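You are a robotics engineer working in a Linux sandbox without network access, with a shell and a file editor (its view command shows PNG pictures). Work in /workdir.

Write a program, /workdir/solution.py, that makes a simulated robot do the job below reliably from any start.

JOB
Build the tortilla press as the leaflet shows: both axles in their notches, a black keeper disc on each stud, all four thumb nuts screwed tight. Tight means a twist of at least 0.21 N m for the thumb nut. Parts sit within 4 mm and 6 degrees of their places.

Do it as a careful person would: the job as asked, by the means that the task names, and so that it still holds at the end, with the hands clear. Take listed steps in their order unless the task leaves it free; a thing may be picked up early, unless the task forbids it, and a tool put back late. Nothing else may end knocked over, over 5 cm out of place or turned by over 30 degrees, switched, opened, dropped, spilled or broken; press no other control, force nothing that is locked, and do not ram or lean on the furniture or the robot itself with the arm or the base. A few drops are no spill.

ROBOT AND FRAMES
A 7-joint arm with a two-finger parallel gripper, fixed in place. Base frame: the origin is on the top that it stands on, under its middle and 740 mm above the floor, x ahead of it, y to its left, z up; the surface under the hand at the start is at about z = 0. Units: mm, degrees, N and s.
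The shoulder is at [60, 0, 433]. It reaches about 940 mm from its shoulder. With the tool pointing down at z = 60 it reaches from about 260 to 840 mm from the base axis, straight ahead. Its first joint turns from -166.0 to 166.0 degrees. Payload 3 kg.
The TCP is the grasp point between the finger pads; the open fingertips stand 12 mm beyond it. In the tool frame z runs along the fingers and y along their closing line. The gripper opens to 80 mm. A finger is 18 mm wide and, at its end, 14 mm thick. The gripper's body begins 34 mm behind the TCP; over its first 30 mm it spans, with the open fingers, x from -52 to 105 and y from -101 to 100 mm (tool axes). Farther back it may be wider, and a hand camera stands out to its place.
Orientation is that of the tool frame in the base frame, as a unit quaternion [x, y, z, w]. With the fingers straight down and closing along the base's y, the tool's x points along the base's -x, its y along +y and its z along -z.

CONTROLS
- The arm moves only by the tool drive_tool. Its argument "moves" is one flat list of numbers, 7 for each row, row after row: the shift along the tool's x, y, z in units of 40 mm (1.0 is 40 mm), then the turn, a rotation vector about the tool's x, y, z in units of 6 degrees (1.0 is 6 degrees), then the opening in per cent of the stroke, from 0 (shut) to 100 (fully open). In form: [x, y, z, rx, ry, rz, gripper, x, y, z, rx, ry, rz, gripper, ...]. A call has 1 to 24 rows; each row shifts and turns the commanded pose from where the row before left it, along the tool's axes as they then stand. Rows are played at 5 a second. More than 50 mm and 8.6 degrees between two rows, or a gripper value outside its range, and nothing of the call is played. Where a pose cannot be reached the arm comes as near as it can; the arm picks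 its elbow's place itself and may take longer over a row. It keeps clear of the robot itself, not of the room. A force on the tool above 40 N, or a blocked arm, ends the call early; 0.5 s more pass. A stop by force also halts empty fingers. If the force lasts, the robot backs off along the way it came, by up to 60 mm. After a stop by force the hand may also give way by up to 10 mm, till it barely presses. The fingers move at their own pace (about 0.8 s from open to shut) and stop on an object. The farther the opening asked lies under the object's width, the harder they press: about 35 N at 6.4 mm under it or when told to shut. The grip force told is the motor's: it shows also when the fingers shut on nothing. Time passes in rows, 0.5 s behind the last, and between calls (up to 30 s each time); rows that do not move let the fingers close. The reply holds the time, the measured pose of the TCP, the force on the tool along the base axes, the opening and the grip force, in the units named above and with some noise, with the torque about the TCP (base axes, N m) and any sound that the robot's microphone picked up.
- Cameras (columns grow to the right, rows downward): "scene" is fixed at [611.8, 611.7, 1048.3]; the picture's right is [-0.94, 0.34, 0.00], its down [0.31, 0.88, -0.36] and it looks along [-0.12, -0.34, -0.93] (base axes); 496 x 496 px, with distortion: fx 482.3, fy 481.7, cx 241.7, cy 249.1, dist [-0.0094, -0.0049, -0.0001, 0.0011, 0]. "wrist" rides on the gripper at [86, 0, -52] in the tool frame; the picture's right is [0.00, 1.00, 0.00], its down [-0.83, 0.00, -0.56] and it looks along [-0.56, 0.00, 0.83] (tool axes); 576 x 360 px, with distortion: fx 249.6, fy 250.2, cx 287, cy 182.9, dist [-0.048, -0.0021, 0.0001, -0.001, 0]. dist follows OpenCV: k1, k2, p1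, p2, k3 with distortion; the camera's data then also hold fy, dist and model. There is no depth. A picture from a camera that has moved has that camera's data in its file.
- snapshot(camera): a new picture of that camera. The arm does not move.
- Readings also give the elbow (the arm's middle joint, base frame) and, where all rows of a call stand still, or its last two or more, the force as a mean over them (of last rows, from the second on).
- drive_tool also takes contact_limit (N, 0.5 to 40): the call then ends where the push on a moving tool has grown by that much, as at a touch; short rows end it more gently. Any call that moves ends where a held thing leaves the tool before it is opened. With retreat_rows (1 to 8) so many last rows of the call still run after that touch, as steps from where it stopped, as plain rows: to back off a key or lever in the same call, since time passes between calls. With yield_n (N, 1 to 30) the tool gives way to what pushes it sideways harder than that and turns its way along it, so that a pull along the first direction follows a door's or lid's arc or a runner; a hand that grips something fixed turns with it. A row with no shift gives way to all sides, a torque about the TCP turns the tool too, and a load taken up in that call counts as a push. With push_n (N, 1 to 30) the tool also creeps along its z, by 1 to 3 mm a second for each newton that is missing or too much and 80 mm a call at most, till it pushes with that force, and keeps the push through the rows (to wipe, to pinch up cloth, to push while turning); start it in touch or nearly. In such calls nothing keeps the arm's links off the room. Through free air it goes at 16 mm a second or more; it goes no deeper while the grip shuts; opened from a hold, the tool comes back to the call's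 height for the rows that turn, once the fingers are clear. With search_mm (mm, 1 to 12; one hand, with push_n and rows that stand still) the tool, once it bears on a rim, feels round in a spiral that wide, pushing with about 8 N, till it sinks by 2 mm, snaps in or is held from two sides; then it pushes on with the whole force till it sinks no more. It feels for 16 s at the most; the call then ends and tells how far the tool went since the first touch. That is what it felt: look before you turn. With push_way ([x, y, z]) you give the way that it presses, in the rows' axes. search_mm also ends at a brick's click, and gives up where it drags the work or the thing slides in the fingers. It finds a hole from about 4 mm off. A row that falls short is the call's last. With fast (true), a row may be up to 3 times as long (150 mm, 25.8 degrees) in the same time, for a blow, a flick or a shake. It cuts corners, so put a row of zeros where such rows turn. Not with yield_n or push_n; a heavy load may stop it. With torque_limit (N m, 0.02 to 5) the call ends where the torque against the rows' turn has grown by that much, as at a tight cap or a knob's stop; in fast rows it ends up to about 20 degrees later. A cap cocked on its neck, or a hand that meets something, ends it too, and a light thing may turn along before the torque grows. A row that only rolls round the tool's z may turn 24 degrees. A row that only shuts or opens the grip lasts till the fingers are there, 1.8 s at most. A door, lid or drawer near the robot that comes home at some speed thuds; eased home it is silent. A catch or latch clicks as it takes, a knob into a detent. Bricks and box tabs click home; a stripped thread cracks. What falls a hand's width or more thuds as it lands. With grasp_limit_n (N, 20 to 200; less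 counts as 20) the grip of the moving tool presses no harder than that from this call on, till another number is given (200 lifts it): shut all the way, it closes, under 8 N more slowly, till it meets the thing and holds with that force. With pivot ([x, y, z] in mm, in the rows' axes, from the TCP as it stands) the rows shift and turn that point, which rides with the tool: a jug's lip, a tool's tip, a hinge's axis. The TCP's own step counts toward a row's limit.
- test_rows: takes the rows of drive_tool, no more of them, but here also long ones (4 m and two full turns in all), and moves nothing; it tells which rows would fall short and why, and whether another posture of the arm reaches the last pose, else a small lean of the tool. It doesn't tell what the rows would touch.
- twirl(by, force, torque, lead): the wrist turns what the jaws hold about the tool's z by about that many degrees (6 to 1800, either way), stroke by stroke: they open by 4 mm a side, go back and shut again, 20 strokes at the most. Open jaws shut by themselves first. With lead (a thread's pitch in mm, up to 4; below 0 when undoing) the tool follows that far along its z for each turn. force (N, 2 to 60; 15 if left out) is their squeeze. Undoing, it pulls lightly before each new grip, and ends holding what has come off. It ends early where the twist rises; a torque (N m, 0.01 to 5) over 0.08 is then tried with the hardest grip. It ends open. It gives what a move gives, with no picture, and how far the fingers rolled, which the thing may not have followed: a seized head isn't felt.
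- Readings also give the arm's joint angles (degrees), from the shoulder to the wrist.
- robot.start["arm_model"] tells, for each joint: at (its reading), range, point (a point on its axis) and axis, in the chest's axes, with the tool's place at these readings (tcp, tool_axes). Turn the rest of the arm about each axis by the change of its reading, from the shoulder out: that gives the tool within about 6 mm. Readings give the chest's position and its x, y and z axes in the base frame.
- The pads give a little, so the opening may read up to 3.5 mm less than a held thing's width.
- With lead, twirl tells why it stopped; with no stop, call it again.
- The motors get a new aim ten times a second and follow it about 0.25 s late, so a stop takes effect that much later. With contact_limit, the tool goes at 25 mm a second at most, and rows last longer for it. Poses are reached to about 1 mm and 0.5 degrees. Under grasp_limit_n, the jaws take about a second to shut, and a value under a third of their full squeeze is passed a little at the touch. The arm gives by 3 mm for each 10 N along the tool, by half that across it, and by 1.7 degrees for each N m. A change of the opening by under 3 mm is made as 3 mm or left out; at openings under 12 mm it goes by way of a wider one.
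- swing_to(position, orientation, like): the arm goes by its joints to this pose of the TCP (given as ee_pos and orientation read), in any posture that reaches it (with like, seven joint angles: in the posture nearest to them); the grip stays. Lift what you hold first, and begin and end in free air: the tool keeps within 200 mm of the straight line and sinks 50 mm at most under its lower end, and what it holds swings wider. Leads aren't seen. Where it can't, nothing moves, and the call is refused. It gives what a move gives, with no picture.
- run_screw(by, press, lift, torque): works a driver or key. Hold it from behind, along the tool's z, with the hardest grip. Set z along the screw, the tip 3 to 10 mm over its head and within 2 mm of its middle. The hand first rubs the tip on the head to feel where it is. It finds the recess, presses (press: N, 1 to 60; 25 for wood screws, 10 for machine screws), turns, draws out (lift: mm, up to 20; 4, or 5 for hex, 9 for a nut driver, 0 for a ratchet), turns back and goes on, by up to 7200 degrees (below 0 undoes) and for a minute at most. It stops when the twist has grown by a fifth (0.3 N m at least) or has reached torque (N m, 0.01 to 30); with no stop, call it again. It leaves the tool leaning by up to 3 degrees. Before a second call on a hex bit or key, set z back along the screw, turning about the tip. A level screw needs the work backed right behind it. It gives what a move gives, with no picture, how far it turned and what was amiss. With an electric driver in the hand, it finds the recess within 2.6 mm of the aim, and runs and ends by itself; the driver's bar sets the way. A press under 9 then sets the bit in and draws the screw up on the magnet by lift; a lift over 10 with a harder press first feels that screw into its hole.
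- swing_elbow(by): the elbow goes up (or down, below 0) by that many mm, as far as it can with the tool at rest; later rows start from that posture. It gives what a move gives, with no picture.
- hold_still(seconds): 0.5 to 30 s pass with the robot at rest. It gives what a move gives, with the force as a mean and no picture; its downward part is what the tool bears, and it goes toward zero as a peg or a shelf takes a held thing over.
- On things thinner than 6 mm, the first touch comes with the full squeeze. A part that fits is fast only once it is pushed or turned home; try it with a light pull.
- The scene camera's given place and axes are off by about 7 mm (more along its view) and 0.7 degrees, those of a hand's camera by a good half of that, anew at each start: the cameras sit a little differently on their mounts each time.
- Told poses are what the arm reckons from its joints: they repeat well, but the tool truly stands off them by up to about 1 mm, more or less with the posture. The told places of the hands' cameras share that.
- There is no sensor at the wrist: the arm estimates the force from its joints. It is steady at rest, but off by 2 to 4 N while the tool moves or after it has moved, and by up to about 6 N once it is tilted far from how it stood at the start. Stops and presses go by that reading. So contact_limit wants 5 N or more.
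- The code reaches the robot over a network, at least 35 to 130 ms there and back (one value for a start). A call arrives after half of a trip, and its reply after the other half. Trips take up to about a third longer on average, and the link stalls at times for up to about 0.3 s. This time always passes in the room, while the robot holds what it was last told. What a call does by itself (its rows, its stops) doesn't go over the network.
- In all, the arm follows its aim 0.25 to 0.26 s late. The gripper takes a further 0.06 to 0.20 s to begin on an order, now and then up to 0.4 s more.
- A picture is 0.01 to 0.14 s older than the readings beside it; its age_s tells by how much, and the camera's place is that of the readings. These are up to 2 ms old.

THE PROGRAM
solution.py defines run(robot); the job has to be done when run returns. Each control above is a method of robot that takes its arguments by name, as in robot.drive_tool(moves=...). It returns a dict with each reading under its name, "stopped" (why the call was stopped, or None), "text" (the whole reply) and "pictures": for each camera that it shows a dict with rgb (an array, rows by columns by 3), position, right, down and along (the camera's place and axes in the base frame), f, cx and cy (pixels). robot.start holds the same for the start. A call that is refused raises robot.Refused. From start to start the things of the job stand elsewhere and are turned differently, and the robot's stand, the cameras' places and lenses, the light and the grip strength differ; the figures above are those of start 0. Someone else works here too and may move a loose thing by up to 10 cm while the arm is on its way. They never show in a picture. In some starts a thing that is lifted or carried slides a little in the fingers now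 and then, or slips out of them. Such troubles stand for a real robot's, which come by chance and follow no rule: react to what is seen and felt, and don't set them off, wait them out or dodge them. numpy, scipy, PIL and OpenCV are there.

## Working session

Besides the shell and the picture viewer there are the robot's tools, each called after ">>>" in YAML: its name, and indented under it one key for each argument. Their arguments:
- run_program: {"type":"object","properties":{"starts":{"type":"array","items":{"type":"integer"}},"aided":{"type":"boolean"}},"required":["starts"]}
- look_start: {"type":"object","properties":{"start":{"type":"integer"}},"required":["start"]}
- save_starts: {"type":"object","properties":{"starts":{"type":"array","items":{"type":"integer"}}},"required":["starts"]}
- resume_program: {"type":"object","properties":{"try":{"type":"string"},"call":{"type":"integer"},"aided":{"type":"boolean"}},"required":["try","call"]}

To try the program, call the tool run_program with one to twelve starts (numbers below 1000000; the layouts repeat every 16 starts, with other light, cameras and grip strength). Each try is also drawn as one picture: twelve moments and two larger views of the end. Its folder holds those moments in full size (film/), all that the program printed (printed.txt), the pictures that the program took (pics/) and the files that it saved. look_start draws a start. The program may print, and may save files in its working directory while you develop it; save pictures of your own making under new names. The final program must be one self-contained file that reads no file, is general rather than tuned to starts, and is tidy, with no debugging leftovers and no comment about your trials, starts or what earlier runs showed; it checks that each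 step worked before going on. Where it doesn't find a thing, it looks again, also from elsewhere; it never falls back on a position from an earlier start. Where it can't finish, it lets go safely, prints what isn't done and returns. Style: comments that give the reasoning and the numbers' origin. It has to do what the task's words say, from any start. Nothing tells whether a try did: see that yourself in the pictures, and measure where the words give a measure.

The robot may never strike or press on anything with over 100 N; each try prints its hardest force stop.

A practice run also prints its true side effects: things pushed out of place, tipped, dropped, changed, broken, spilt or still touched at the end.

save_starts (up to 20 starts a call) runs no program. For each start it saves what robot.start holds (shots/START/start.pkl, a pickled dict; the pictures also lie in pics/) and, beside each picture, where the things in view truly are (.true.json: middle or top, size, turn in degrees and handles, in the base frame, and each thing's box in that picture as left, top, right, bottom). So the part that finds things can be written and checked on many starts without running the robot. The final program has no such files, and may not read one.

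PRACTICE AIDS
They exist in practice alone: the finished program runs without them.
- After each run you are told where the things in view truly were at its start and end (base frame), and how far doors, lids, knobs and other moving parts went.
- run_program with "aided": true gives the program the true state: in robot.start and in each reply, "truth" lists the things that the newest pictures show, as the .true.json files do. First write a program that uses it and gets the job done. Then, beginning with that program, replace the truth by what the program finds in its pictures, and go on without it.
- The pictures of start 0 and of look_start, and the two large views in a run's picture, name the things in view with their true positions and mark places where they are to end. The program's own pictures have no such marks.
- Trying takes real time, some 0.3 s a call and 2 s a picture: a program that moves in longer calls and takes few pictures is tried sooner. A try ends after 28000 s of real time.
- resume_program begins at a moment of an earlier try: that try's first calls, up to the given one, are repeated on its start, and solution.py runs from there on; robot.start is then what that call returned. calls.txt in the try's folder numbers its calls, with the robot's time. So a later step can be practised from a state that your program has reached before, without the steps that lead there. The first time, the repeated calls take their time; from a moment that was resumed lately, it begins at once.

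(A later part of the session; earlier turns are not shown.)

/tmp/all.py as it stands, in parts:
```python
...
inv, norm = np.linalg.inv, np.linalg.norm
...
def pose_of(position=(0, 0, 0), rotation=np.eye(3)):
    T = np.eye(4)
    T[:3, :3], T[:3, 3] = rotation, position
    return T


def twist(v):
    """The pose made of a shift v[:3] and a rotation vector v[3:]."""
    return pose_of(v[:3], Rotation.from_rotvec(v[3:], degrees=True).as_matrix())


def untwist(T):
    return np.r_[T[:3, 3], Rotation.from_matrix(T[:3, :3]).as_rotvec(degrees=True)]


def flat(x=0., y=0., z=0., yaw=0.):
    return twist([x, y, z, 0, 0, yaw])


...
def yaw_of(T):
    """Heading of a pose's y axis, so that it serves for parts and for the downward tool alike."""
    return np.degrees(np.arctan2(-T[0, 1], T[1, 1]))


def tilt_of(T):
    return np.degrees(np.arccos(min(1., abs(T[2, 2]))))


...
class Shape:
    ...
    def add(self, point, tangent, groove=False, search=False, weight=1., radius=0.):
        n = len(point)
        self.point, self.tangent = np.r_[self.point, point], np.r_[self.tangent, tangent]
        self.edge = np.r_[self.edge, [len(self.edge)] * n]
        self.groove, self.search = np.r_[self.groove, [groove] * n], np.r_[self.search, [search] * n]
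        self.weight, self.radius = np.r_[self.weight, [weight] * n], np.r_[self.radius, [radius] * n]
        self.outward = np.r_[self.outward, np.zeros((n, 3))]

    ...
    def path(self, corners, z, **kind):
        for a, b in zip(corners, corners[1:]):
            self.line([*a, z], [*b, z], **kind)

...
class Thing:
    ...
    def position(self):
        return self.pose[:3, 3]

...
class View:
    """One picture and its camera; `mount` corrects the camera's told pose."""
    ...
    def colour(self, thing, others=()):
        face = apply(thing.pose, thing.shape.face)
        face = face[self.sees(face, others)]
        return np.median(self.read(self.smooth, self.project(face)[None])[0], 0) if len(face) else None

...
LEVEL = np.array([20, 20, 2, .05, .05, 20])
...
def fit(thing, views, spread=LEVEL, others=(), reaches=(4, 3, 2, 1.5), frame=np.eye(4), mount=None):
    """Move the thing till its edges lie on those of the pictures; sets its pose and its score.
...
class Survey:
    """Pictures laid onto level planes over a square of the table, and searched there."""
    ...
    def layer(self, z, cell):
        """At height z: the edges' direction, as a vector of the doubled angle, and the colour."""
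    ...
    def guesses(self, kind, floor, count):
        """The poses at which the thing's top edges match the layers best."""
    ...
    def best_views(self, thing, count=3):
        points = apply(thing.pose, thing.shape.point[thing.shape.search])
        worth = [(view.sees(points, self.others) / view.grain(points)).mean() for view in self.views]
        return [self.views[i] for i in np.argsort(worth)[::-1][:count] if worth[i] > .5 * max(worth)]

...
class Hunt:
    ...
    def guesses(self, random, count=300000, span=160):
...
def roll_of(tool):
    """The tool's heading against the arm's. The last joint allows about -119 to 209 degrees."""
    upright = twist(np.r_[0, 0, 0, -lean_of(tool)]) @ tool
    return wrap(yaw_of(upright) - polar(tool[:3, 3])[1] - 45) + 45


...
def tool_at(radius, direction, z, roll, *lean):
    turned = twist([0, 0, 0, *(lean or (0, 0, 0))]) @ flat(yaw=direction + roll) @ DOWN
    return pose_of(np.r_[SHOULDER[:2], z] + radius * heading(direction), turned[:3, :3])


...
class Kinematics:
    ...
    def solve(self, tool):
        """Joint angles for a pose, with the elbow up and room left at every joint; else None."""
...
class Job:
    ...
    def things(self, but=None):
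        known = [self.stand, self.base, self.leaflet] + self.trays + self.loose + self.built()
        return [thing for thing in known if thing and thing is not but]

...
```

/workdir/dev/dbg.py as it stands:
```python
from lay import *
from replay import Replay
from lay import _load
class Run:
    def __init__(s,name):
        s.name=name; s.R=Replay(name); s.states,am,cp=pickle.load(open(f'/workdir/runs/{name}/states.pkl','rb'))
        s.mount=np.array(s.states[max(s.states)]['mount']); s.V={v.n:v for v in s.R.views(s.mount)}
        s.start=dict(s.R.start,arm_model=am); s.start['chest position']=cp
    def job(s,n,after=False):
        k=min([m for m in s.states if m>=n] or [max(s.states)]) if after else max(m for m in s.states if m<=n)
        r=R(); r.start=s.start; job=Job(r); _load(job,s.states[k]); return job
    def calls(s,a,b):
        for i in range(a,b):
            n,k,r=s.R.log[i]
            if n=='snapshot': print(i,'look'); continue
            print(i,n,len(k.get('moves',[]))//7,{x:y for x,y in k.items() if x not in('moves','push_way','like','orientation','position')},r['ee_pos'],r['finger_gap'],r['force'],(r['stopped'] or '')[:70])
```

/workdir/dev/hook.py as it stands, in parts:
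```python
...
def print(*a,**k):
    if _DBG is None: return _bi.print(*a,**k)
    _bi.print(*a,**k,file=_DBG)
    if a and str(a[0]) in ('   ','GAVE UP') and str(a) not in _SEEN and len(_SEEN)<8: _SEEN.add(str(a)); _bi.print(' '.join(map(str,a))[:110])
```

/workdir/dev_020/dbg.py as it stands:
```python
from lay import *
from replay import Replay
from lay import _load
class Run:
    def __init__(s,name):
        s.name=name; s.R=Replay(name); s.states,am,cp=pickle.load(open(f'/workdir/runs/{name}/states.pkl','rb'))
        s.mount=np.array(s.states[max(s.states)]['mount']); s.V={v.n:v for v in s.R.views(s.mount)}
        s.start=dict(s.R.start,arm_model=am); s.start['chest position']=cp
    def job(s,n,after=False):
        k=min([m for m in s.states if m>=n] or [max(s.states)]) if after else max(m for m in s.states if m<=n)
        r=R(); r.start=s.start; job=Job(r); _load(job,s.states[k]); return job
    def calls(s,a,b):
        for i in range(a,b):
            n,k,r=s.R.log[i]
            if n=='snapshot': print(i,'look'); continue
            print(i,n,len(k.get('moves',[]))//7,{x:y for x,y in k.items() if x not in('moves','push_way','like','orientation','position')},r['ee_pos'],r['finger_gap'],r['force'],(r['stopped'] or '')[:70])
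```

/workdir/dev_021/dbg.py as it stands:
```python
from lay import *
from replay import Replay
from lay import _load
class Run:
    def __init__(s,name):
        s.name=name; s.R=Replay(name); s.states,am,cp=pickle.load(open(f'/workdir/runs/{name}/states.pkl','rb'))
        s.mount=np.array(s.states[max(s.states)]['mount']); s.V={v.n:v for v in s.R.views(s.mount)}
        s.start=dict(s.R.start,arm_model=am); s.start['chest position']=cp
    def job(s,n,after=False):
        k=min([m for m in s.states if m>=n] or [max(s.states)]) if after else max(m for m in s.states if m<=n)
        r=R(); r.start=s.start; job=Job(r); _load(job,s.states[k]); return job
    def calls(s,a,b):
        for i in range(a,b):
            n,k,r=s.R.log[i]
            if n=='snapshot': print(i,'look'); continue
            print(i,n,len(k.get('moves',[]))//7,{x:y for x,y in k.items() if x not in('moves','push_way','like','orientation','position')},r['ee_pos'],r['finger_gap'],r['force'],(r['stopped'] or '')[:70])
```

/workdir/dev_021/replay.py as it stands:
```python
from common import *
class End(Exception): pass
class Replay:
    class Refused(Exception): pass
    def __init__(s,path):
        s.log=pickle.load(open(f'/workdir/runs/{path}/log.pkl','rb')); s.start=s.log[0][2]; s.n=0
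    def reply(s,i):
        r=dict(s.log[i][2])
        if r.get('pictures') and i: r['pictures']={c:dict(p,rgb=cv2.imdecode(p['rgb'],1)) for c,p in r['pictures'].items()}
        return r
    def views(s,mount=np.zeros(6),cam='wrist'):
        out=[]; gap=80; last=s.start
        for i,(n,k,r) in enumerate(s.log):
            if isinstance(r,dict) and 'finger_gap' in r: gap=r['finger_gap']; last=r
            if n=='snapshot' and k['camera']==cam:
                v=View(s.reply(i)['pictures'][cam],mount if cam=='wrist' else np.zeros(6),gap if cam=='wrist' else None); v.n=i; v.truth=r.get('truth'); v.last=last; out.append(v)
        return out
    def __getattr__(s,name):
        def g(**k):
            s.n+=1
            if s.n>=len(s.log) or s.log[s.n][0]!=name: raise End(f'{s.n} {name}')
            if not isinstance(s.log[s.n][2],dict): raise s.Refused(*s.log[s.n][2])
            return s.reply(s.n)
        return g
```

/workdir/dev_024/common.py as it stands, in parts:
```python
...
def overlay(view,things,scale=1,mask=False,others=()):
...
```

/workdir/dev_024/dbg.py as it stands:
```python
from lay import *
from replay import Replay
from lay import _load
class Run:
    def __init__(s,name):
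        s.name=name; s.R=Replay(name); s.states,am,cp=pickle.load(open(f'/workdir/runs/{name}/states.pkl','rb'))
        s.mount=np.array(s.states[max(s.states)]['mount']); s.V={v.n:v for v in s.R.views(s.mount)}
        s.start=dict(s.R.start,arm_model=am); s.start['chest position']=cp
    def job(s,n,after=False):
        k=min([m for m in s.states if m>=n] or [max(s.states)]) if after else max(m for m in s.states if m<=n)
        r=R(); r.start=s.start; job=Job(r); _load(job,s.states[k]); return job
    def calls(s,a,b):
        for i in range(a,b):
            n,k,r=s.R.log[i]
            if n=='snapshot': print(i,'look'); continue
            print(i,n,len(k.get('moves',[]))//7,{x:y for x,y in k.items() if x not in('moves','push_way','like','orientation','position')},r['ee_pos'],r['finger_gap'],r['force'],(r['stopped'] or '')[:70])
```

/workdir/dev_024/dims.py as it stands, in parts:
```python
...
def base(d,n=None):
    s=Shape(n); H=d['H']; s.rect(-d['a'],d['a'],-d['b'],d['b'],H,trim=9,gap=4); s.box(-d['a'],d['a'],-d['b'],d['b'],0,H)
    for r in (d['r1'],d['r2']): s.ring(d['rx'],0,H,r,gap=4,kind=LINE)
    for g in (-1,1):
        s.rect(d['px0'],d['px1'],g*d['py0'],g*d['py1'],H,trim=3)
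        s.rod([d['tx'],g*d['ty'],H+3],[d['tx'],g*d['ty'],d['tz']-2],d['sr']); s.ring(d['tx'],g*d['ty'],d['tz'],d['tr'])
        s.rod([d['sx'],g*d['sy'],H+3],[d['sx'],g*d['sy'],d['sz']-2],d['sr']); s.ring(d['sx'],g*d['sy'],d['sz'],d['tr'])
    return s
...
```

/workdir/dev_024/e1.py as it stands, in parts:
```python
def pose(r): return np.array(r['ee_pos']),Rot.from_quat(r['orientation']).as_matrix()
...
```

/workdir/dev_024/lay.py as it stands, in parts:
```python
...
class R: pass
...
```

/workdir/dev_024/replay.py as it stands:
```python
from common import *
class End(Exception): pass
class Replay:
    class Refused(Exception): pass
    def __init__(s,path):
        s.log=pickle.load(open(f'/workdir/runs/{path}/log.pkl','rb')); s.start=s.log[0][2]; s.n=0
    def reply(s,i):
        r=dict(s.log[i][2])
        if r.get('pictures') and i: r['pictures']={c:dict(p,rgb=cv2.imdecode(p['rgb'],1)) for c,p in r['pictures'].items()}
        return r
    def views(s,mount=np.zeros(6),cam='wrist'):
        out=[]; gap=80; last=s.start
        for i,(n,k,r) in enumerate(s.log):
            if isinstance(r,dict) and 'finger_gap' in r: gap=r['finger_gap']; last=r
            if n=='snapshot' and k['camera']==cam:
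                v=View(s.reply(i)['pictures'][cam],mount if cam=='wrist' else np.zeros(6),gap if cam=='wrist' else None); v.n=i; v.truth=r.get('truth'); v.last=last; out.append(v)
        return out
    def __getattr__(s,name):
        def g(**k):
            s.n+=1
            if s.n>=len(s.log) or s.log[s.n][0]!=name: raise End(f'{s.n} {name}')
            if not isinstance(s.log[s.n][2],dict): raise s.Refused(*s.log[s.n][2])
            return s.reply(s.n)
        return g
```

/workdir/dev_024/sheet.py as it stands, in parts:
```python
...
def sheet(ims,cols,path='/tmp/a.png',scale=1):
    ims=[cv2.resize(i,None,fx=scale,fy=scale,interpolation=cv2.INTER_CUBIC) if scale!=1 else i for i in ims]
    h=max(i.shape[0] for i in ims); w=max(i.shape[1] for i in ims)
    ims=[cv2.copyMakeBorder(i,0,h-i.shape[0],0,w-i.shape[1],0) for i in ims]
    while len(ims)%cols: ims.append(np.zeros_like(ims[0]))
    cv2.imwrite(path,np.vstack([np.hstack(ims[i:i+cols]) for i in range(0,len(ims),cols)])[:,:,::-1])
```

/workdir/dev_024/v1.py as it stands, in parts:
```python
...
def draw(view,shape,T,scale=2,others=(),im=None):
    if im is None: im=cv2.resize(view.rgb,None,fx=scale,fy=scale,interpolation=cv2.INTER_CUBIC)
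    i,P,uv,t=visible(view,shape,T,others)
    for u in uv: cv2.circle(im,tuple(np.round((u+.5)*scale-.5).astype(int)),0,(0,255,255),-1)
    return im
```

```bash
cd /workdir/dev; cat > x1.py <<'E'
from dbg import *
for name in sys.argv[1:]:
    U=Run(name); n=min(U.states); job=U.job(n); ks=sorted(U.V)[:9]; out=[]
    for k in ks:
        v=U.V[k]; sc=[]
        for yaw in (0,180):
            t=Thing('base',job.base.pose@flat(yaw=yaw)); fit(t,[v],LEVEL,[job.stand],(6,4,3,2,1.5)); sc.append(t.score)
        out.append('%d:%.2f/%.2f'%(k,*sc))
    print(name,*out)
E
python x1.py 025_start65 025_start64 025_start66 025_start71 025_start72 025_start74 025_start78
```

```text
025_start65 5:0.62/0.90 7:0.60/0.92 9:0.61/0.89 12:0.61/0.91 16:0.62/0.88 18:0.62/0.91 20:0.53/0.90 24:0.62/0.91 26:0.30/0.38
025_start64 5:0.90/0.59 7:0.86/0.59 9:0.91/0.60 12:0.88/0.59 14:0.84/0.58 16:0.91/0.64 18:0.88/0.56 20:0.90/0.63 22:0.80/0.46
025_start66 5:0.89/0.62 7:0.86/0.56 9:0.90/0.60 12:0.89/0.64 14:0.88/0.62 16:0.92/0.62 18:0.89/0.53 20:0.91/0.63 22:0.89/0.49
025_start71 5:0.86/0.54 7:0.83/0.60 9:0.85/0.59 12:0.85/0.59 14:0.84/0.60 16:0.92/0.62 18:0.90/0.52 20:0.89/0.67 22:0.71/0.51
025_start72 5:0.89/0.59 7:0.87/0.55 9:0.90/0.60 12:0.89/0.60 14:0.90/0.59 16:0.89/0.61 18:0.89/0.50 20:0.92/0.59 22:0.00/0.00
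025_start74 7:0.89/0.60 9:0.88/0.53 11:0.83/0.56 14:0.84/0.56 18:0.88/0.61 20:0.92/0.60 22:0.86/0.51 26:0.89/0.59 28:0.85/0.60
025_start78 5:0.92/0.62 7:0.91/0.58 9:0.91/0.63 12:0.90/0.62 16:0.94/0.63 18:0.93/0.61 20:0.94/0.56 24:0.93/0.55 26:0.79/0.37
```

```bash
cd /workdir/dev; cat > x2.py <<'E'
from dbg import *
U=Run(sys.argv[1])
for i in range(int(sys.argv[2]),int(sys.argv[3])):
    n,k,r=U.R.log[i]
    if n=='snapshot' or not isinstance(r,dict): print(i,n if isinstance(r,dict) else r); continue
    T=pose_of(r['ee_pos'],Rotation.from_quat(r['orientation']).as_matrix())
    print(i,n[:5],len(k.get('moves',[]))//7,np.round(r['ee_pos']).astype(int).tolist(),'tilt %.0f roll %.0f'%(tilt_of(T),roll_of(T)),np.round(r['joint angles']).astype(int).tolist(),(r['stopped'] or '')[:50],'SHORT' if 'short' in r['text'] or 'reach' in r['text'] else '')
E
python x2.py 025_start71 143 175; cut -c1-200 ../runs/025_start71/debug.txt | tail -22 | cut -c1-100 | grep -v "grip\|did not get"
```

```text
143 drive 15 [306, -213, 20] tilt 30 roll 129 [-43, 38, 5, 146, -127, 35, 2]  
144 drive 2 [306, -213, 20] tilt 30 roll 129 [-43, 38, 5, 146, -127, 36, 2]  
145 drive 6 [305, -213, 44] tilt 30 roll 129 [-42, 33, 5, 149, -125, 34, -1]  
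146 snapshot
147 drive 24 [350, -550, 202] tilt 37 roll 85 [-97, 54, 32, 83, -163, -33, 63]  SHORT
148 drive 1 [350, -550, 201] tilt 37 roll 85 [-97, 54, 31, 84, -163, -33, 63]  
149 drive 9 [350, -553, 202] tilt 37 roll 84 [-97, 55, 31, 83, -162, -33, 64]  SHORT
150 drive 8 [350, -551, 224] tilt 38 roll 83 [-98, 52, 31, 85, -161, -33, 64]  SHORT
151 drive 10 [350, -554, 224] tilt 38 roll 83 [-98, 52, 31, 85, -161, -33, 64]  SHORT
152 snapshot
153 drive 10 [348, -556, 223] tilt 39 roll 82 [-100, 53, 34, 84, -164, -33, 66]  SHORT
154 drive 10 [348, -558, 223] tilt 39 roll 82 [-100, 53, 34, 84, -163, -33, 66]  SHORT
155 drive 8 [348, -556, 242] tilt 39 roll 81 [-100, 50, 34, 86, -162, -33, 66]  SHORT
156 drive 10 [347, -559, 242] tilt 40 roll 81 [-101, 51, 34, 86, -161, -33, 66]  SHORT
157 snapshot
158 drive 10 [347, -561, 242] tilt 40 roll 80 [-101, 51, 34, 85, -161, -33, 66]  SHORT
159 drive 10 [346, -564, 241] tilt 41 roll 80 [-101, 52, 34, 84, -161, -33, 66]  SHORT
160 drive 7 [346, -561, 263] tilt 41 roll 80 [-103, 49, 38, 86, -164, -32, 70]  SHORT
161 drive 11 [346, -564, 262] tilt 41 roll 79 [-103, 50, 37, 86, -163, -33, 70]  SHORT
162 snapshot
163 drive 11 [345, -566, 261] tilt 42 roll 78 [-104, 50, 38, 86, -163, -33, 69]  SHORT
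164 drive 11 [344, -568, 261] tilt 42 roll 78 [-104, 51, 38, 85, -162, -33, 70]  SHORT
165 drive 7 [345, -566, 280] tilt 42 roll 77 [-104, 48, 38, 86, -161, -33, 70]  SHORT
166 drive 11 [344, -568, 279] tilt 42 roll 77 [-104, 48, 38, 86, -161, -33, 70]  SHORT
167 snapshot
168 drive 11 [344, -570, 279] tilt 43 roll 77 [-104, 49, 38, 86, -160, -33, 70]  SHORT
169 drive 11 [343, -571, 278] tilt 43 roll 76 [-106, 50, 40, 85, -164, -33, 73]  SHORT
170 drive 6 [344, -570, 290] tilt 43 roll 76 [-106, 48, 41, 86, -164, -33, 73]  SHORT
171 drive 12 [342, -571, 290] tilt 43 roll 76 [-106, 48, 41, 86, -163, -33, 73]  SHORT
172 snapshot
173 drive 12 [343, -572, 289] tilt 44 roll 75 [-106, 49, 40, 86, -163, -33, 73]  SHORT
174 drive 12 [342, -573, 289] tilt 44 roll 75 [-106, 49, 40, 85, -163, -33, 73]  SHORT
  untangled [-113.0, 42.0, 49.0, 87.0, -162.0, -33.0, 82.0]
  untangled [-113.0, 42.0, 48.0, 87.0, -162.0, -33.0, 82.0]
  untangled [-113.0, 43.0, 49.0, 87.0, -162.0, -33.0, 82.0]
GAVE UP the lever post 2 could not be put in place
  untangled [-113.0, 43.0, 48.0, 87.0, -161.0, -33.0, 82.0]
  untangled [-113.0, 43.0, 48.0, 86.0, -161.0, -33.0, 82.0]
  untangled [-113.0, 43.0, 48.0, 86.0, -160.0, -33.0, 81.0]
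  stop stopped in row 3: the force on the tool changed by as much as was asked; the commanded pose n
  untangled [-71.0, 9.0, 1.0, 123.0, 79.0, 34.0, -136.0]
```

View /workdir/runs/025_start71/film.png

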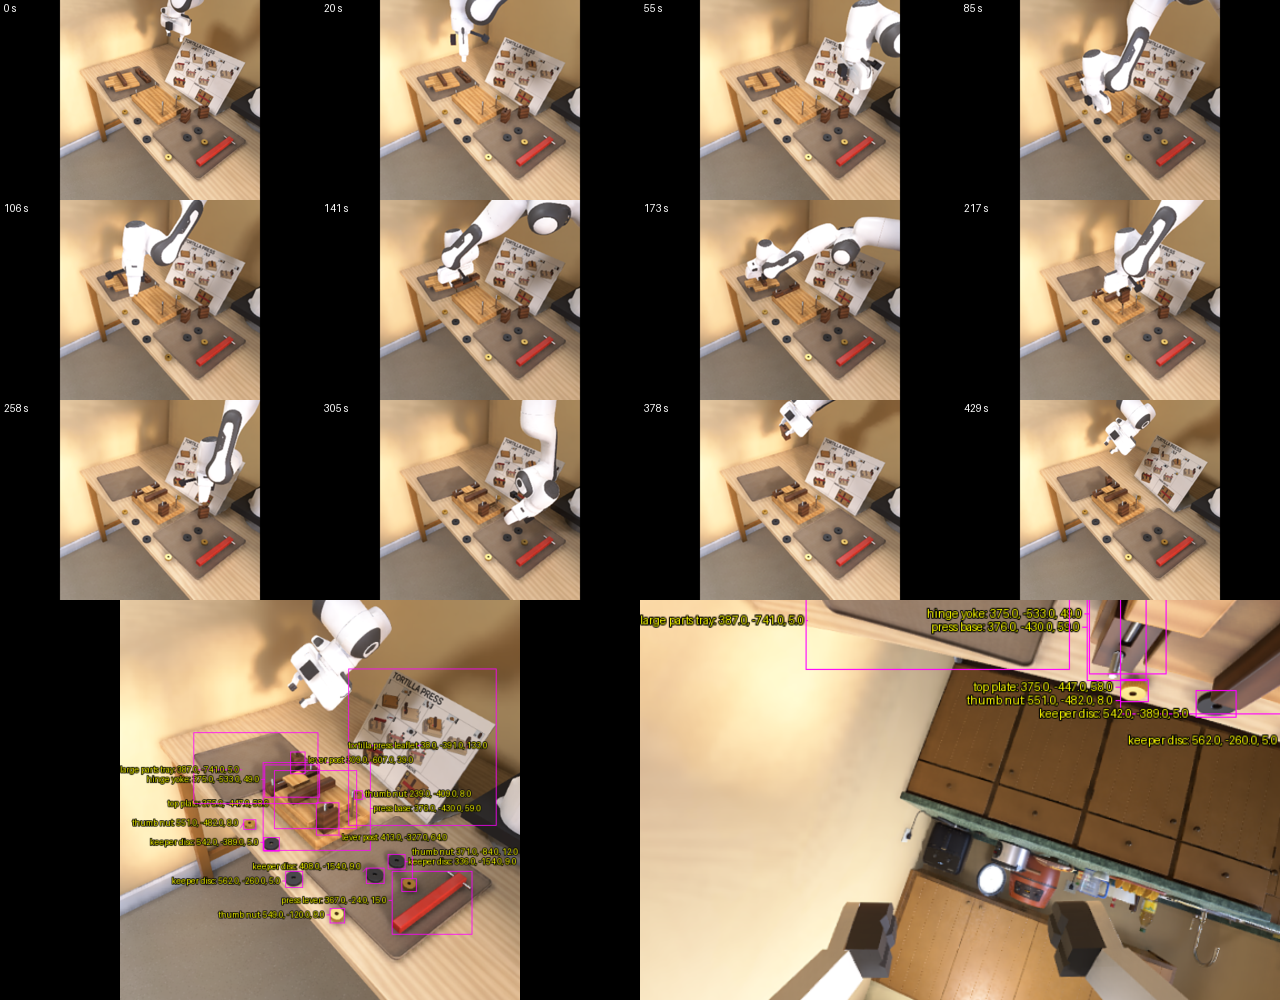

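```bash
cd /workdir/dev; cat > x3.py <<'E'
from dbg import *
U=Run('025_start71'); seen=set()
for i,(n,k,r) in enumerate(U.R.log):
    if n=='swing_to' and not isinstance(r,dict) and str(r)[:60] not in seen: seen.add(str(r)[:60]); print(i,r)
job=U.job(100); K=job.arm.kinematics; print(K.range.T)
for r in (230,260,300,350,450,600):
    print(r,[None if (j:=K.solve(tool_at(r,0,z,0))) is None else round(j[5]) for z in (16,60,120,200,300)])
for name in sorted(glob.glob('/workdir/runs/02[135]_*')):
    name=os.path.basename(name)
    try: log=pickle.load(open(f'/workdir/runs/{name}/log.pkl','rb'))
    except Exception as e: continue
    J=np.array([r['joint angles'] for n,k,r in log if isinstance(r,dict) and 'joint angles' in r]); big=J[abs(J[:,5])>8]
    print(name[4:],'j5 %d j6 %d j3 %d'%(abs(big[:,4]).max(),J[:,5].min(),abs(J[:,2]).max()),end=' | ')
E
python x3.py
```

```text
191 ('it found no way there; nothing moved',)
[[-164.  -99. -164.    6. -164.  -33. -209.]
 [ 164.   99.  164.  174.  164.  179.  119.]]
230 [None, -28, None, None, None]
260 [None, -22, None, None, None]
300 [-21, -16, -5, None, 41]
350 [-13, -8, 1, 17, 38]
450 [0, 4, 11, 23, 39]
600 [20, 23, 28, 35, 47]
start33 j5 40 j6 6 j3 74 | start34 j5 114 j6 -20 j3 54 | start36 j5 78 j6 -20 j3 50 | start37 j5 54 j6 -13 j3 134 | start38 j5 66 j6 -19 j3 57 | start39 j5 113 j6 -29 j3 119 | start42 j5 39 j6 -21 j3 73 | start43 j5 69 j6 -19 j3 40 | start44 j5 74 j6 -17 j3 99 | start45 j5 114 j6 -21 j3 141 | start46 j5 32 j6 13 j3 39 | start47 j5 58 j6 -20 j3 55 | start33 j5 59 j6 -7 j3 45 | start36 j5 129 j6 -20 j3 51 | start37 j5 113 j6 -26 j3 66 | start38 j5 78 j6 -25 j3 140 | start46 j5 48 j6 -26 j3 39 | start64 j5 112 j6 -16 j3 134 | start65 j5 153 j6 -14 j3 80 | start66 j5 114 j6 -26 j3 75 | start68 j5 120 j6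 -15 j3 129 | start69 j5 73 j6 -19 j3 51 | start70 j5 42 j6 14 j3 57 | start71 j5 164 j6 -33 j3 58 | start72 j5 35 j6 0 j3 49 | start74 j5 76 j6 -14 j3 99 | start76 j5 109 j6 -16 j3 56 | start77 j5 93 j6 4 j3 65 | start78 j5 147 j6 -32 j3 68 | 
```

```bash
cd /workdir/runs; f(){ cut -c1-$3 025_start$1/debug.txt | grep -v "^  base\|^  gap\|^  placed\|^  grip\|lowered\|stop stopped\|untangled\|^  take" | sed -n "/$2/,\$p" | head -$4; echo =====; }; f 77 "post slipped" 150 14; f 70 "yoke slipped" 130 22; f 78 "post slipped" 130 16;
```

```text
    the post slipped out of the fingers
[229]   hunt post [322.0, 297.0, 189.0] [([246.0, 278.0, 23.0], [-1.0, -0.07, -0.07], 0.72, 354, 0.7), ([246.0, 278.0, 23.0], [-1.0, -0.07, -0.07], 0.
  searched [322.0, 297.0, 0.0] 0 {'lever': 1, 'disc': 1}
  searched [322.0, 297.0, 0.0] 1 {'lever': 1}
  searched [270.0, 322.0, -0.0] 0 {'lever': 1}
  searched [429.0, 336.0, -1.0] 0 {'lever': 1}
  searched [284.0, 163.0, -0.0] 0 {'lever': 1}
  searched [443.0, 177.0, -1.0] 0 {'lever': 1}
  searched [256.0, 482.0, -0.0] 0 {'lever': 1}
  searched [415.0, 496.0, -1.0] 0 {'lever': 1}
  searched [589.0, 350.0, -1.0] 0 {'lever': 1}
  searched [603.0, 191.0, -1.0] 0 {'lever': 1}
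  searched [575.0, 510.0, -1.0] 0 {'lever': 1}
  searched [270.0, 322.0, -0.0] 1 {'lever': 1}
=====
    the yoke slipped out of the fingers
[68]   hunt yoke [601.0, 321.0, 136.0] [([671.0, 327.0, 17.0], [-0.01, 0.0, -1.0], 0.85, 410, 0.74), ([671.0, 326.0, 17.0], [0.01,
  plan plate cost 14.7 open 42 [8.0, 0.0, 43.0, 16.0, -16.0, 89.0] [-15.0, 0.0, 0.0] tilt 25
  plan plate cost 13.8 open 36 [8.0, 0.0, 36.0, 16.0, -16.0, 89.0] [-0.0, 0.0, -0.0] tilt 20
  plan plate cost 14.0 open 36 [8.0, 0.0, 36.0, 16.0, -16.0, 89.0] [-0.0, 0.0, -0.0] tilt 20
  plan plate cost 14.0 open 36 [8.0, 0.0, 36.0, 16.0, -16.0, 89.0] [-0.0, 0.0, -0.0] tilt 20
  plan plate cost 13.7 open 36 [8.0, 0.0, 36.0, 16.0, -16.0, 89.0] [-0.0, 0.0, -0.0] tilt 20
  plan plate cost 13.8 open 36 [8.0, 0.0, 36.0, 16.0, -16.0, 89.0] [-0.0, 0.0, -0.0] tilt 20
    the yoke could not be brought within good reach
[161]   plan plate cost 13.1 open 36 [8.0, 0.0, 36.0, 16.0, -16.0, 89.0] [-0.0, 0.0, -0.0] tilt 20
  plan plate cost 14.1 open 36 [8.0, 0.0, 36.0, 16.0, -16.0, 89.0] [-0.0, 0.0, -0.0] tilt 20
  plan plate cost 13.9 open 36 [8.0, 0.0, 36.0, 16.0, -16.0, 89.0] [-0.0, 0.0, -0.0] tilt 20
  plan plate cost 13.6 open 36 [8.0, 0.0, 36.0, 16.0, -16.0, 89.0] [-0.0, 0.0, -0.0] tilt 20
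  plan plate cost 13.6 open 36 [8.0, 0.0, 36.0, 16.0, -16.0, 89.0] [-0.0, 0.0, -0.0] tilt 20
  plan plate cost 13.6 open 36 [8.0, 0.0, 36.0, 16.0, -16.0, 89.0] [-0.0, 0.0, -0.0] tilt 20
    the yoke could not be brought within good reach
[245]   plan plate cost 13.6 open 36 [8.0, 0.0, 36.0, 16.0, -16.0, 89.0] [-0.0, 0.0, -0.0] tilt 20
  plan plate cost 13.5 open 36 [8.0, 0.0, 36.0, 16.0, -16.0, 89.0] [-0.0, 0.0, -0.0] tilt 20
  plan plate cost 13.7 open 36 [8.0, 0.0, 36.0, 16.0, -16.0, 89.0] [-0.0, 0.0, -0.0] tilt 20
  plan plate cost 13.8 open 36 [8.0, 0.0, 36.0, 16.0, -16.0, 89.0] [-0.0, 0.0, -0.0] tilt 20
  plan plate cost 14.0 open 36 [8.0, 0.0, 36.0, 16.0, -16.0, 89.0] [-0.0, 0.0, -0.0] tilt 20
  plan plate cost 13.8 open 36 [8.0, 0.0, 36.0, 16.0, -16.0, 89.0] [-0.0, 0.0, -0.0] tilt 20
=====
    the post slipped out of the fingers
  hunt post [500.0, -176.0, 189.0] [([500.0, -97.0, 16.0], [1.0, -0.01, -0.01], 0.69, 473, 0.78), ([499.0, -97.0, 16.0], [-1.0, -0
  plan post cost 15.1 open 56 [11.0, 0.0, 57.0, 69.0, -0.0, 166.0] [-0.0, 0.0, 0.0] tilt 45
  hunt post [398.0, 118.0, 4.0] [([398.0, 119.0, 35.0], [0.0, 0.0, 1.0], 0.85, 510, 0.77), ([398.0, 119.0, 35.0], [0.0, 0.0, 1.0],
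  plan post cost 3.8 open 42 [0.0, 2.0, 57.0, 0.0, 0.0, 90.0] [0.0, 0.0, 0.0] tilt 0
  rocked [-0.5, -0.2, -43.4, -0.3, -0.3, -0.1] [-1.9, -0.8, 0.6]
  rocked [0.1, -0.2, -27.7, -0.2, -0.3, -0.0] [-1.5, -0.6, 0.4]
  rocked [-0.6, -1.4, -12.0, -0.4, -0.3, -0.1] [0.3, 1.4, -0.2]
  rocked [0.5, -0.3, 0.5, 0.2, 0.1, 0.1] [-0.6, 0.1, 5.4]
[216]   base [0.4, 0.0, 0.5, -0.0, -0.0, -0.1] 0.73 0.73
[218] press lever
[218]   plan lever cost 8.2 open 35 [30.0, 0.0, 16.0, -47.0, 0.0, 174.0] [0.0, 0.0, -0.0] tilt 30
[240]   base [-0.1, -0.0, 0.2, 0.0, 0.0, 0.0] 0.62 0.62
[242] keeper disc on short stud 1
[242]   plan disc cost 4.8 open 50 [0.0, 0.0, 13.0, 0.0, 0.0, 165.0] [0.0, 0.0, 0.0] tilt 0
  felt stopped in row 1: it sank and bears again, or is held from t [0.3, -0.2, -0.7, 0.1, 0.4, 0.1]
=====
```

```bash
cd /workdir/runs; grep -n "searched\|slipped\|not where\|no room\|^\[[0-9]*\] [a-z]" 025_start77/debug.txt | cut -c1-90 | awk 'NR<14 || NR%12==0' ; cd ../dev; cat > x4.py <<'E'
from dbg import *
import collections
def case(name,n):
    U=Run(name); job=U.job(n); job.arm.held=None
    return U,job
if __name__=='__main__':
  ims=[]
  for name,n in (('025_start72',153),('025_start77',700)):
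    U,job=case(name,n); print([(t.kind,t.position.round().astype(int).tolist(),round(tilt_of(t.pose))) for t in job.loose])
    ims.append(draw(job,.66))
  sheet(ims,2)
E
python x4.py
```

```text
3:  searched [430.0, 337.0, 0.0] 0 {'plate': 1, 'yoke': 1, 'lever': 1, 'post': 1, 'disc': 
4:  searched [430.0, 337.0, 0.0] 1 {'plate': 1, 'yoke': 1, 'lever': 1, 'post': 1, 'disc': 
5:  searched [430.0, 337.0, 0.0] 0 {'plate': 1, 'yoke': 1, 'lever': 1, 'post': 1, 'disc': 
6:  searched [589.0, 351.0, -0.0] 0 {'plate': 1, 'yoke': 1, 'lever': 1, 'post': 1, 'disc':
7:  searched [444.0, 177.0, 0.0] 0 {'plate': 1, 'yoke': 1, 'lever': 1, 'post': 1, 'disc': 
8:  searched [416.0, 496.0, 0.0] 0 {'plate': 1, 'yoke': 1, 'lever': 1, 'post': 1, 'disc': 
9:  searched [270.0, 323.0, 0.0] 0 {'plate': 1, 'yoke': 1, 'lever': 1}
10:  searched [603.0, 191.0, -0.0] 0 {'plate': 1, 'lever': 1}
11:  searched [575.0, 510.0, 0.0] 0 {'plate': 1, 'lever': 1}
12:  searched [284.0, 163.0, 0.0] 0 {'plate': 1, 'lever': 1}
14:  searched [256.0, 482.0, 0.0] 0 {'plate': 1, 'lever': 1}
16:  searched [430.0, 337.0, 0.0] 1 {'plate': 1, 'lever': 1}
17:  searched [589.0, 351.0, -0.0] 1 {'lever': 1}
50:  searched [659.0, 371.0, 0.0] 1 {'lever': 1}
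63:  searched [603.0, 192.0, -0.0] 1 {'lever': 1}
106:  searched [270.0, 322.0, -0.0] 0 {'lever': 1}
119:  searched [443.0, 177.0, -1.0] 1 {'lever': 1}
135:  searched [443.0, 177.0, -1.0] 0 {'lever': 1}
147:  searched [589.0, 350.0, -1.0] 1 {'lever': 1}
160:  searched [589.0, 350.0, -1.0] 0 {'lever': 1}
172:    there is no room for the fingers at the post
192:  searched [270.0, 322.0, -0.0] 1 {'lever': 1}
208:  searched [270.0, 322.0, -0.0] 0 {'lever': 1}
220:  searched [443.0, 177.0, -1.0] 1 {'lever': 1}
233:  searched [429.0, 336.0, -1.0] 0 {'lever': 1}
245:  searched [589.0, 350.0, -1.0] 1 {'lever': 1}
260:  searched [589.0, 350.0, -1.0] 0 {'lever': 1}
273:    there is no room for the fingers at the post
287:  searched [270.0, 322.0, -0.0] 1 {'lever': 1}
301:  searched [270.0, 322.0, -0.0] 0 {'lever': 1}
315:  searched [429.0, 336.0, -1.0] 1 {'lever': 1}
[('lever', [70, 328, 4], 0), ('disc', [366, 314, 0], 0), ('disc', [282, 324, 4], 0), ('disc', [201, 368, 4], 0), ('disc', [200, 296, 4], 0), ('nut', [131, 331, 4], 0), ('nut', [-41, 406, 0], 0), ('nut', [179, 507, 0], 0), ('nut', [400, 516, 0], 0)]
[('disc', [409, 480, 0], 0), ('disc', [148, 360, 0], 0), ('nut', [419, 196, 0], 0), ('nut', [324, 492, 0], 0), ('nut', [77, 322, 0], 0), ('nut', [114, 456, 0], 0), ('disc', [215, 192, 0], 0), ('disc', [148, 287, 0], 0)]Traceback (most recent call last):
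  File "/workdir/dev/x4.py", line 10, in <module>
    ims.append(draw(job,.66))
               ~~~~^^^^^^^^^
  File "/workdir/dev/lay.py", line 14, in draw
    T=inv(flat(*job.trays[0].position[:2],0,0)); a=polar(job.base.position)[1]
                ~~~~~~~~~^^^
IndexError: list index out of range
```

```bash
cd /workdir/dev; cat > x5.py <<'E'
from dbg import *
import common
for name in sys.argv[1:]:
    U=Run(name); n=min(U.states); job=U.job(n); ks=sorted(U.V)[:8]; views=[U.V[k] for k in ks]; c=job.base.position
    job.trays=[];job.loose=[]; S=Survey(views,c[:2]-600,c[:2]+600,job.things()); out=[]
    for pose in S.guesses('tray',0.,5):
        t=Thing('tray',pose); vs=S.best_views(t); fit(t,vs,LEVEL,S.others,(6,4,3,2,1.5)); cols=[v.colour(t,S.others) for v in vs]
        out.append('%s %.2f %s'%(t.position.round().astype(int).tolist(),t.score,[x.round().astype(int).tolist() for x in cols if x is not None][:1]))
    print(name,*out)
if len(sys.argv)==2:
    L=S.layer(7.,5.); sheet([v.rgb for v in views[:4]]+[cv2.resize(np.uint8(L[1])[::-1],(360,360)),cv2.resize(np.uint8(np.dstack([np.clip(norm(L[0],axis=2)*400,0,255)]*3))[::-1],(360,360))],3,scale=.8)
E
python x5.py 025_start77
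```

```text
025_start77 [778, 317, 0] 0.86 [[92, 76, 60]] [130, 316, -2] 0.56 [[107, 94, 81]] [420, 277, -5] 0.33 [[130, 105, 77]] [466, 382, -4] 0.26 [[178, 155, 115]] [530, 377, 2] 0.25 [[146, 118, 83]]
```

View /tmp/a.png

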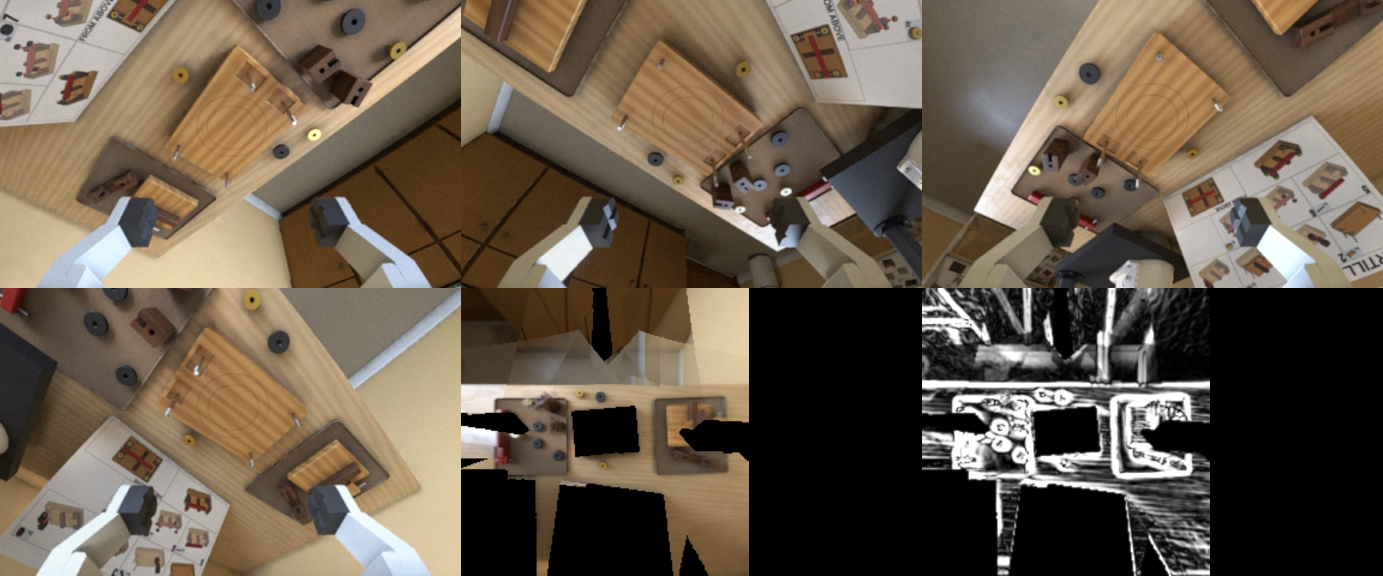

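```bash
cd /workdir/dev; cat replay.py; cat > x6.py <<'E'
from dbg import *
import common
class Pics:
    """plays the recorded wrist pictures back in order"""
    def __init__(s,U): s.U=U; s.k=iter(sorted(U.V))
    def view(s,job):
        k=next(s.k); v=s.U.V[k]; v.pose=v.told@twist(job.arm.mount); return v
def survey(name,stop=True):
    U=Run(name); r=R(); r.start=U.start; job=Job(r); P=Pics(U)
    sc=[q for n,k,q in U.R.log if n=='snapshot' and k['camera']=='scene'][0]['pictures']['scene']; sc=dict(sc,rgb=cv2.imdecode(sc['rgb'],1)) if sc['rgb'].ndim==1 else sc
    job.view_from=lambda *a,**k:P.view(job); job.scene_view=lambda:View(sc); job.arm.fingers=job.arm.line=lambda *a,**k:0
    job.search=lambda *a:0
    return U,job
if __name__=='__main__':
    U,job=survey(sys.argv[1]); f0=common.fit
    def fit(t,vs,*a,**k):
        r=f0(t,vs,*a,**k)
        if t.kind=='tray' or k.get('mount') is not None: print(t.kind,t.position.round(),round(yaw_of(t.pose)),len(vs),'%.2f'%t.score,r)
        return r
    common.fit=fit; job.discover=lambda *a:0; job.survey()
E
python x6.py 025_start77; python x2.py 025_start77 20 34
```

```text
from common import *
class End(Exception): pass
class Replay:
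    class Refused(Exception): pass
        s.log=pickle.load(open(f'/workdir/runs/{path}/log.pkl','rb')); s.start=s.log[0][2]; s.n=0
    def reply(s,i):
        r=dict(s.log[i][2])
        if r.get('pictures') and i: r['pictures']={c:dict(p,rgb=cv2.imdecode(p['rgb'],1)) for c,p in r['pictures'].items()}
        return r
    def views(s,mount=np.zeros(6),cam='wrist'):
        out=[]; gap=80; last=s.start
        for i,(n,k,r) in enumerate(s.log):
            if isinstance(r,dict) and 'finger_gap' in r: gap=r['finger_gap']; last=r
            if n=='snapshot' and k['camera']==cam:
                v=View(s.reply(i)['pictures'][cam],mount if cam=='wrist' else np.zeros(6),gap if cam=='wrist' else None); v.n=i; v.truth=r.get('truth'); v.last=last; out.append(v)
        return out
    def __getattr__(s,name):
        def g(**k):
            s.n+=1
            if s.n>=len(s.log) or s.log[s.n][0]!=name: raise End(f'{s.n} {name}')
            if not isinstance(s.log[s.n][2],dict): raise s.Refused(*s.log[s.n][2])
            return s.reply(s.n)
        return g
base [430. 337.  -0.] -175 4 0.81 [-1.8  7.7 -0.  -0.1  0.3 -0.1]
base [430. 337.   0.] -175 8 0.83 [-2.7  7.1 -0.1 -0.2  0.5 -0.3]
tray [778. 317.  -0.] 2 3 0.87 None
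tray [130. 316.  -2.] 0 3 0.56 None
tray [421. 276.  -5.] -2 3 0.36 None
tray [466. 382.  -4.] 90 3 0.25 None
tray [853. 312.   2.] 98 3 0.23 None
tray [131. 316.  -2.] 0 2 0.48 None
tray [780. 317.  -0.] 2 2 0.46 None
20 snapshot
21 drive 17 [415, 324, 191] tilt 10 roll 180 [6, 18, 30, 145, -38, 12, -152]  
22 snapshot
23 drive 14 [211, 295, 300] tilt 0 roll 105 [15, -40, 55, 164, 43, 50, -136]  
24 snapshot
25 drive 6 [211, 295, 382] tilt 0 roll 105 [17, -50, 45, 158, 36, 66, -134]  
26 swing 0 [212, 294, 380] tilt 0 roll 105 [62, -37, 0, 161, 0, 55, -105]  
27 drive 18 [129, 306, 302] tilt 0 roll -0 [52, -33, 31, 169, 24, 43, -17]  
28 snapshot
29 drive 24 [703, 326, 300] tilt 0 roll 82 [16, 39, 14, 82, -10, 60, -76]  
30 drive 6 [812, 245, 300] tilt 0 roll 96 [12, 58, 12, 48, -11, 75, -92]  
31 snapshot
32 drive 16 [703, 285, 300] tilt 0 roll 0 [24, 35, 0, 88, 0, 58, 0]  
33 snapshot
```

```bash
cd /workdir/dev; cat > x7.py <<'E'
from dbg import *
U=Run('025_start77'); T=[Thing('tray',flat(119,316,0,0)),Thing('tray',flat(787,318,0,2))]
sheet([overlay(U.V[k],T,1.35) for k in (24,28,31,33)],2)
for s in range(16):
    th=json.load(open(f'/workdir/shots/{s}/pics/000_scene.true.json'))['things']+json.load(open(f'/workdir/shots/{s}/pics/000_wrist.true.json'))['things']
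    print(s,{(t['name'][:5],tuple(np.round(t['size']).astype(int).tolist())) for t in th if 'tray' in t['name']},end=' ')
E
python x7.py
```

```text
0 {('small', (300, 320, 9))} 1 {('small', (300, 320, 9))} 2 {('small', (300, 320, 9))} 3 {('small', (300, 320, 9))} 4 {('small', (300, 320, 9))} 5 set() 6 {('large', (300, 320, 9))} 7 {('small', (300, 320, 9))} 8 {('small', (300, 320, 9))} 9 {('small', (300, 320, 9))} 10 {('small', (300, 320, 9))} 11 set() 12 {('small', (300, 320, 9))} 13 {('small', (300, 320, 9))} 14 {('small', (300, 320, 9))} 15 {('small', (300, 320, 9))} 
```

View /tmp/a.png

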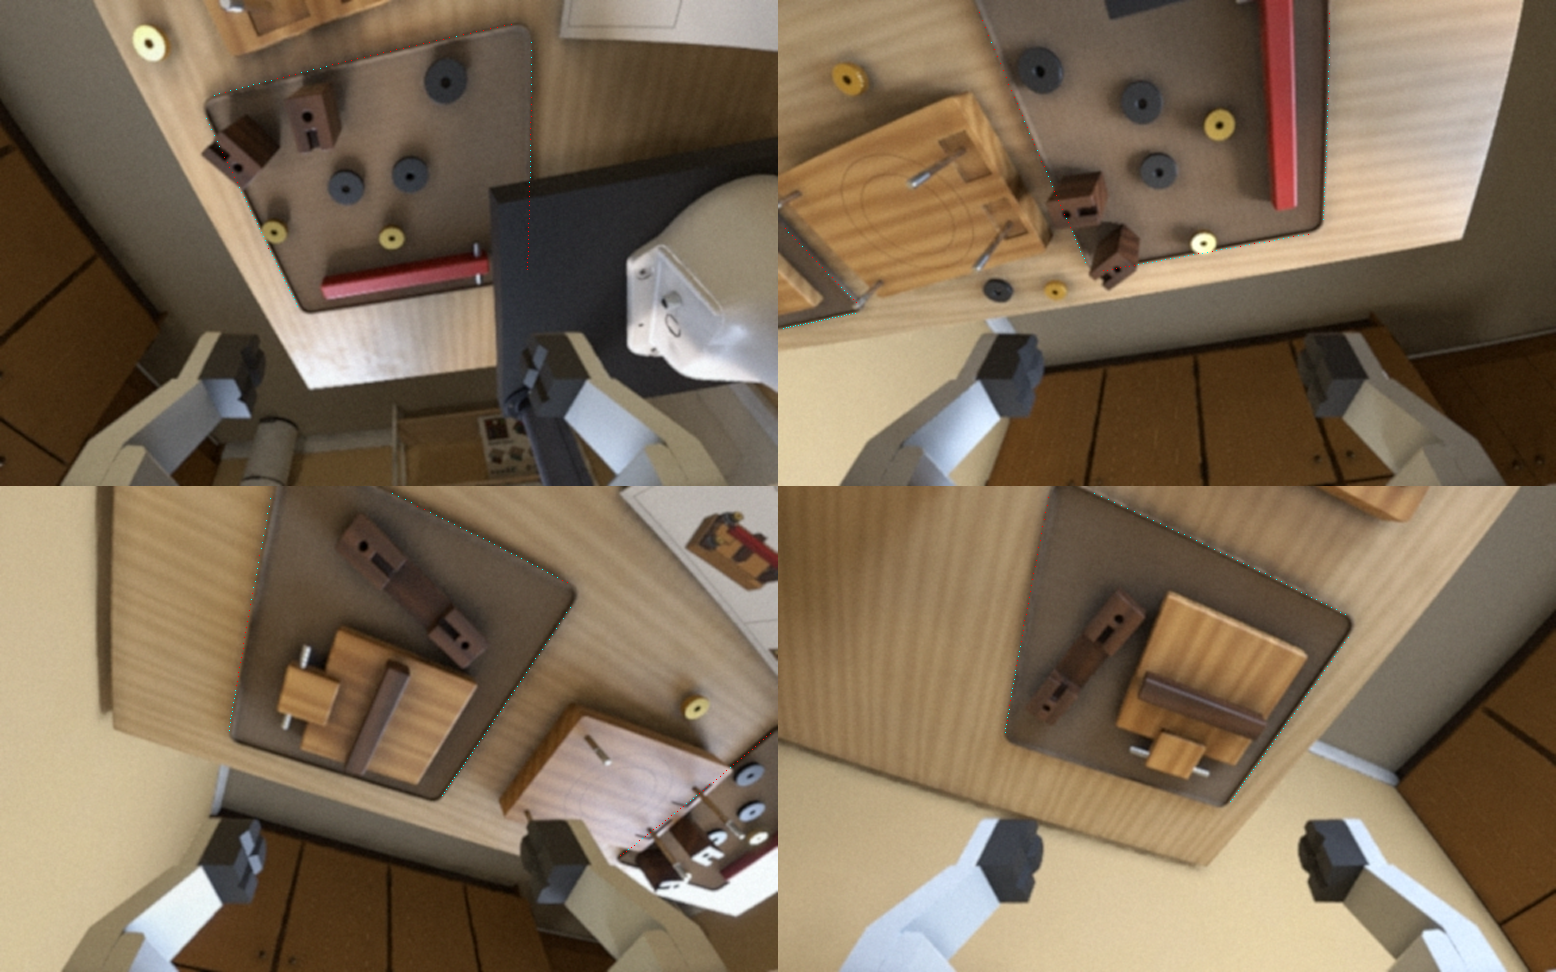

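```bash
cd /workdir/dev; cat > x7.py <<'E'
from x6 import *
U,job=survey('025_start77'); f0=common.fit; got=[]
def fit(t,vs,*a,**k):
    p=t.pose; r=f0(t,vs,*a,**k)
    if t.kind=='tray': got.append((Thing('tray',t.pose),vs)); print(untwist(p).round(1),untwist(t.pose).round(1),[v.n for v in vs],'%.2f %d'%(t.score,t.shown))
    return r
common.fit=fit; job.discover=lambda *a:0; job.survey()
sheet([overlay(v,[t],1,others=job.things()) for t,vs in got[:2] for v in vs],3)
E
python x7.py
```

```text
[785.2 316.6   0.    0.    0.    3. ] [778.3 317.4  -0.2   0.   -0.    2.2] [16, 14, 5] 0.87 323
[130.2 316.6   0.    0.    0.    0. ] [130.4 316.1  -1.6   0.    0.    0.1] [22, 5, 7] 0.56 265
[425.2 281.6   0.    0.    0.    0. ] [421.3 276.5  -5.2   0.   -0.   -2.3] [11, 22, 14] 0.36 293
[465.2 381.6   0.    0.    0.   90. ] [466.3 382.1  -4.1   0.    0.   90.1] [18, 7, 5] 0.25 287
[855.2 311.6   0.    0.    0.   96. ] [852.7 311.8   2.4   0.   -0.   98.2] [14, 5, 16] 0.23 305
[130.4 316.1  -1.6   0.    0.    0.1] [131.5 316.1  -2.1   0.    0.    0. ] [24, 28] 0.48 245
[778.3 317.4  -0.2   0.   -0.    2.2] [779.8 316.7  -0.   -0.   -0.    2.1] [31, 33] 0.46 257
```

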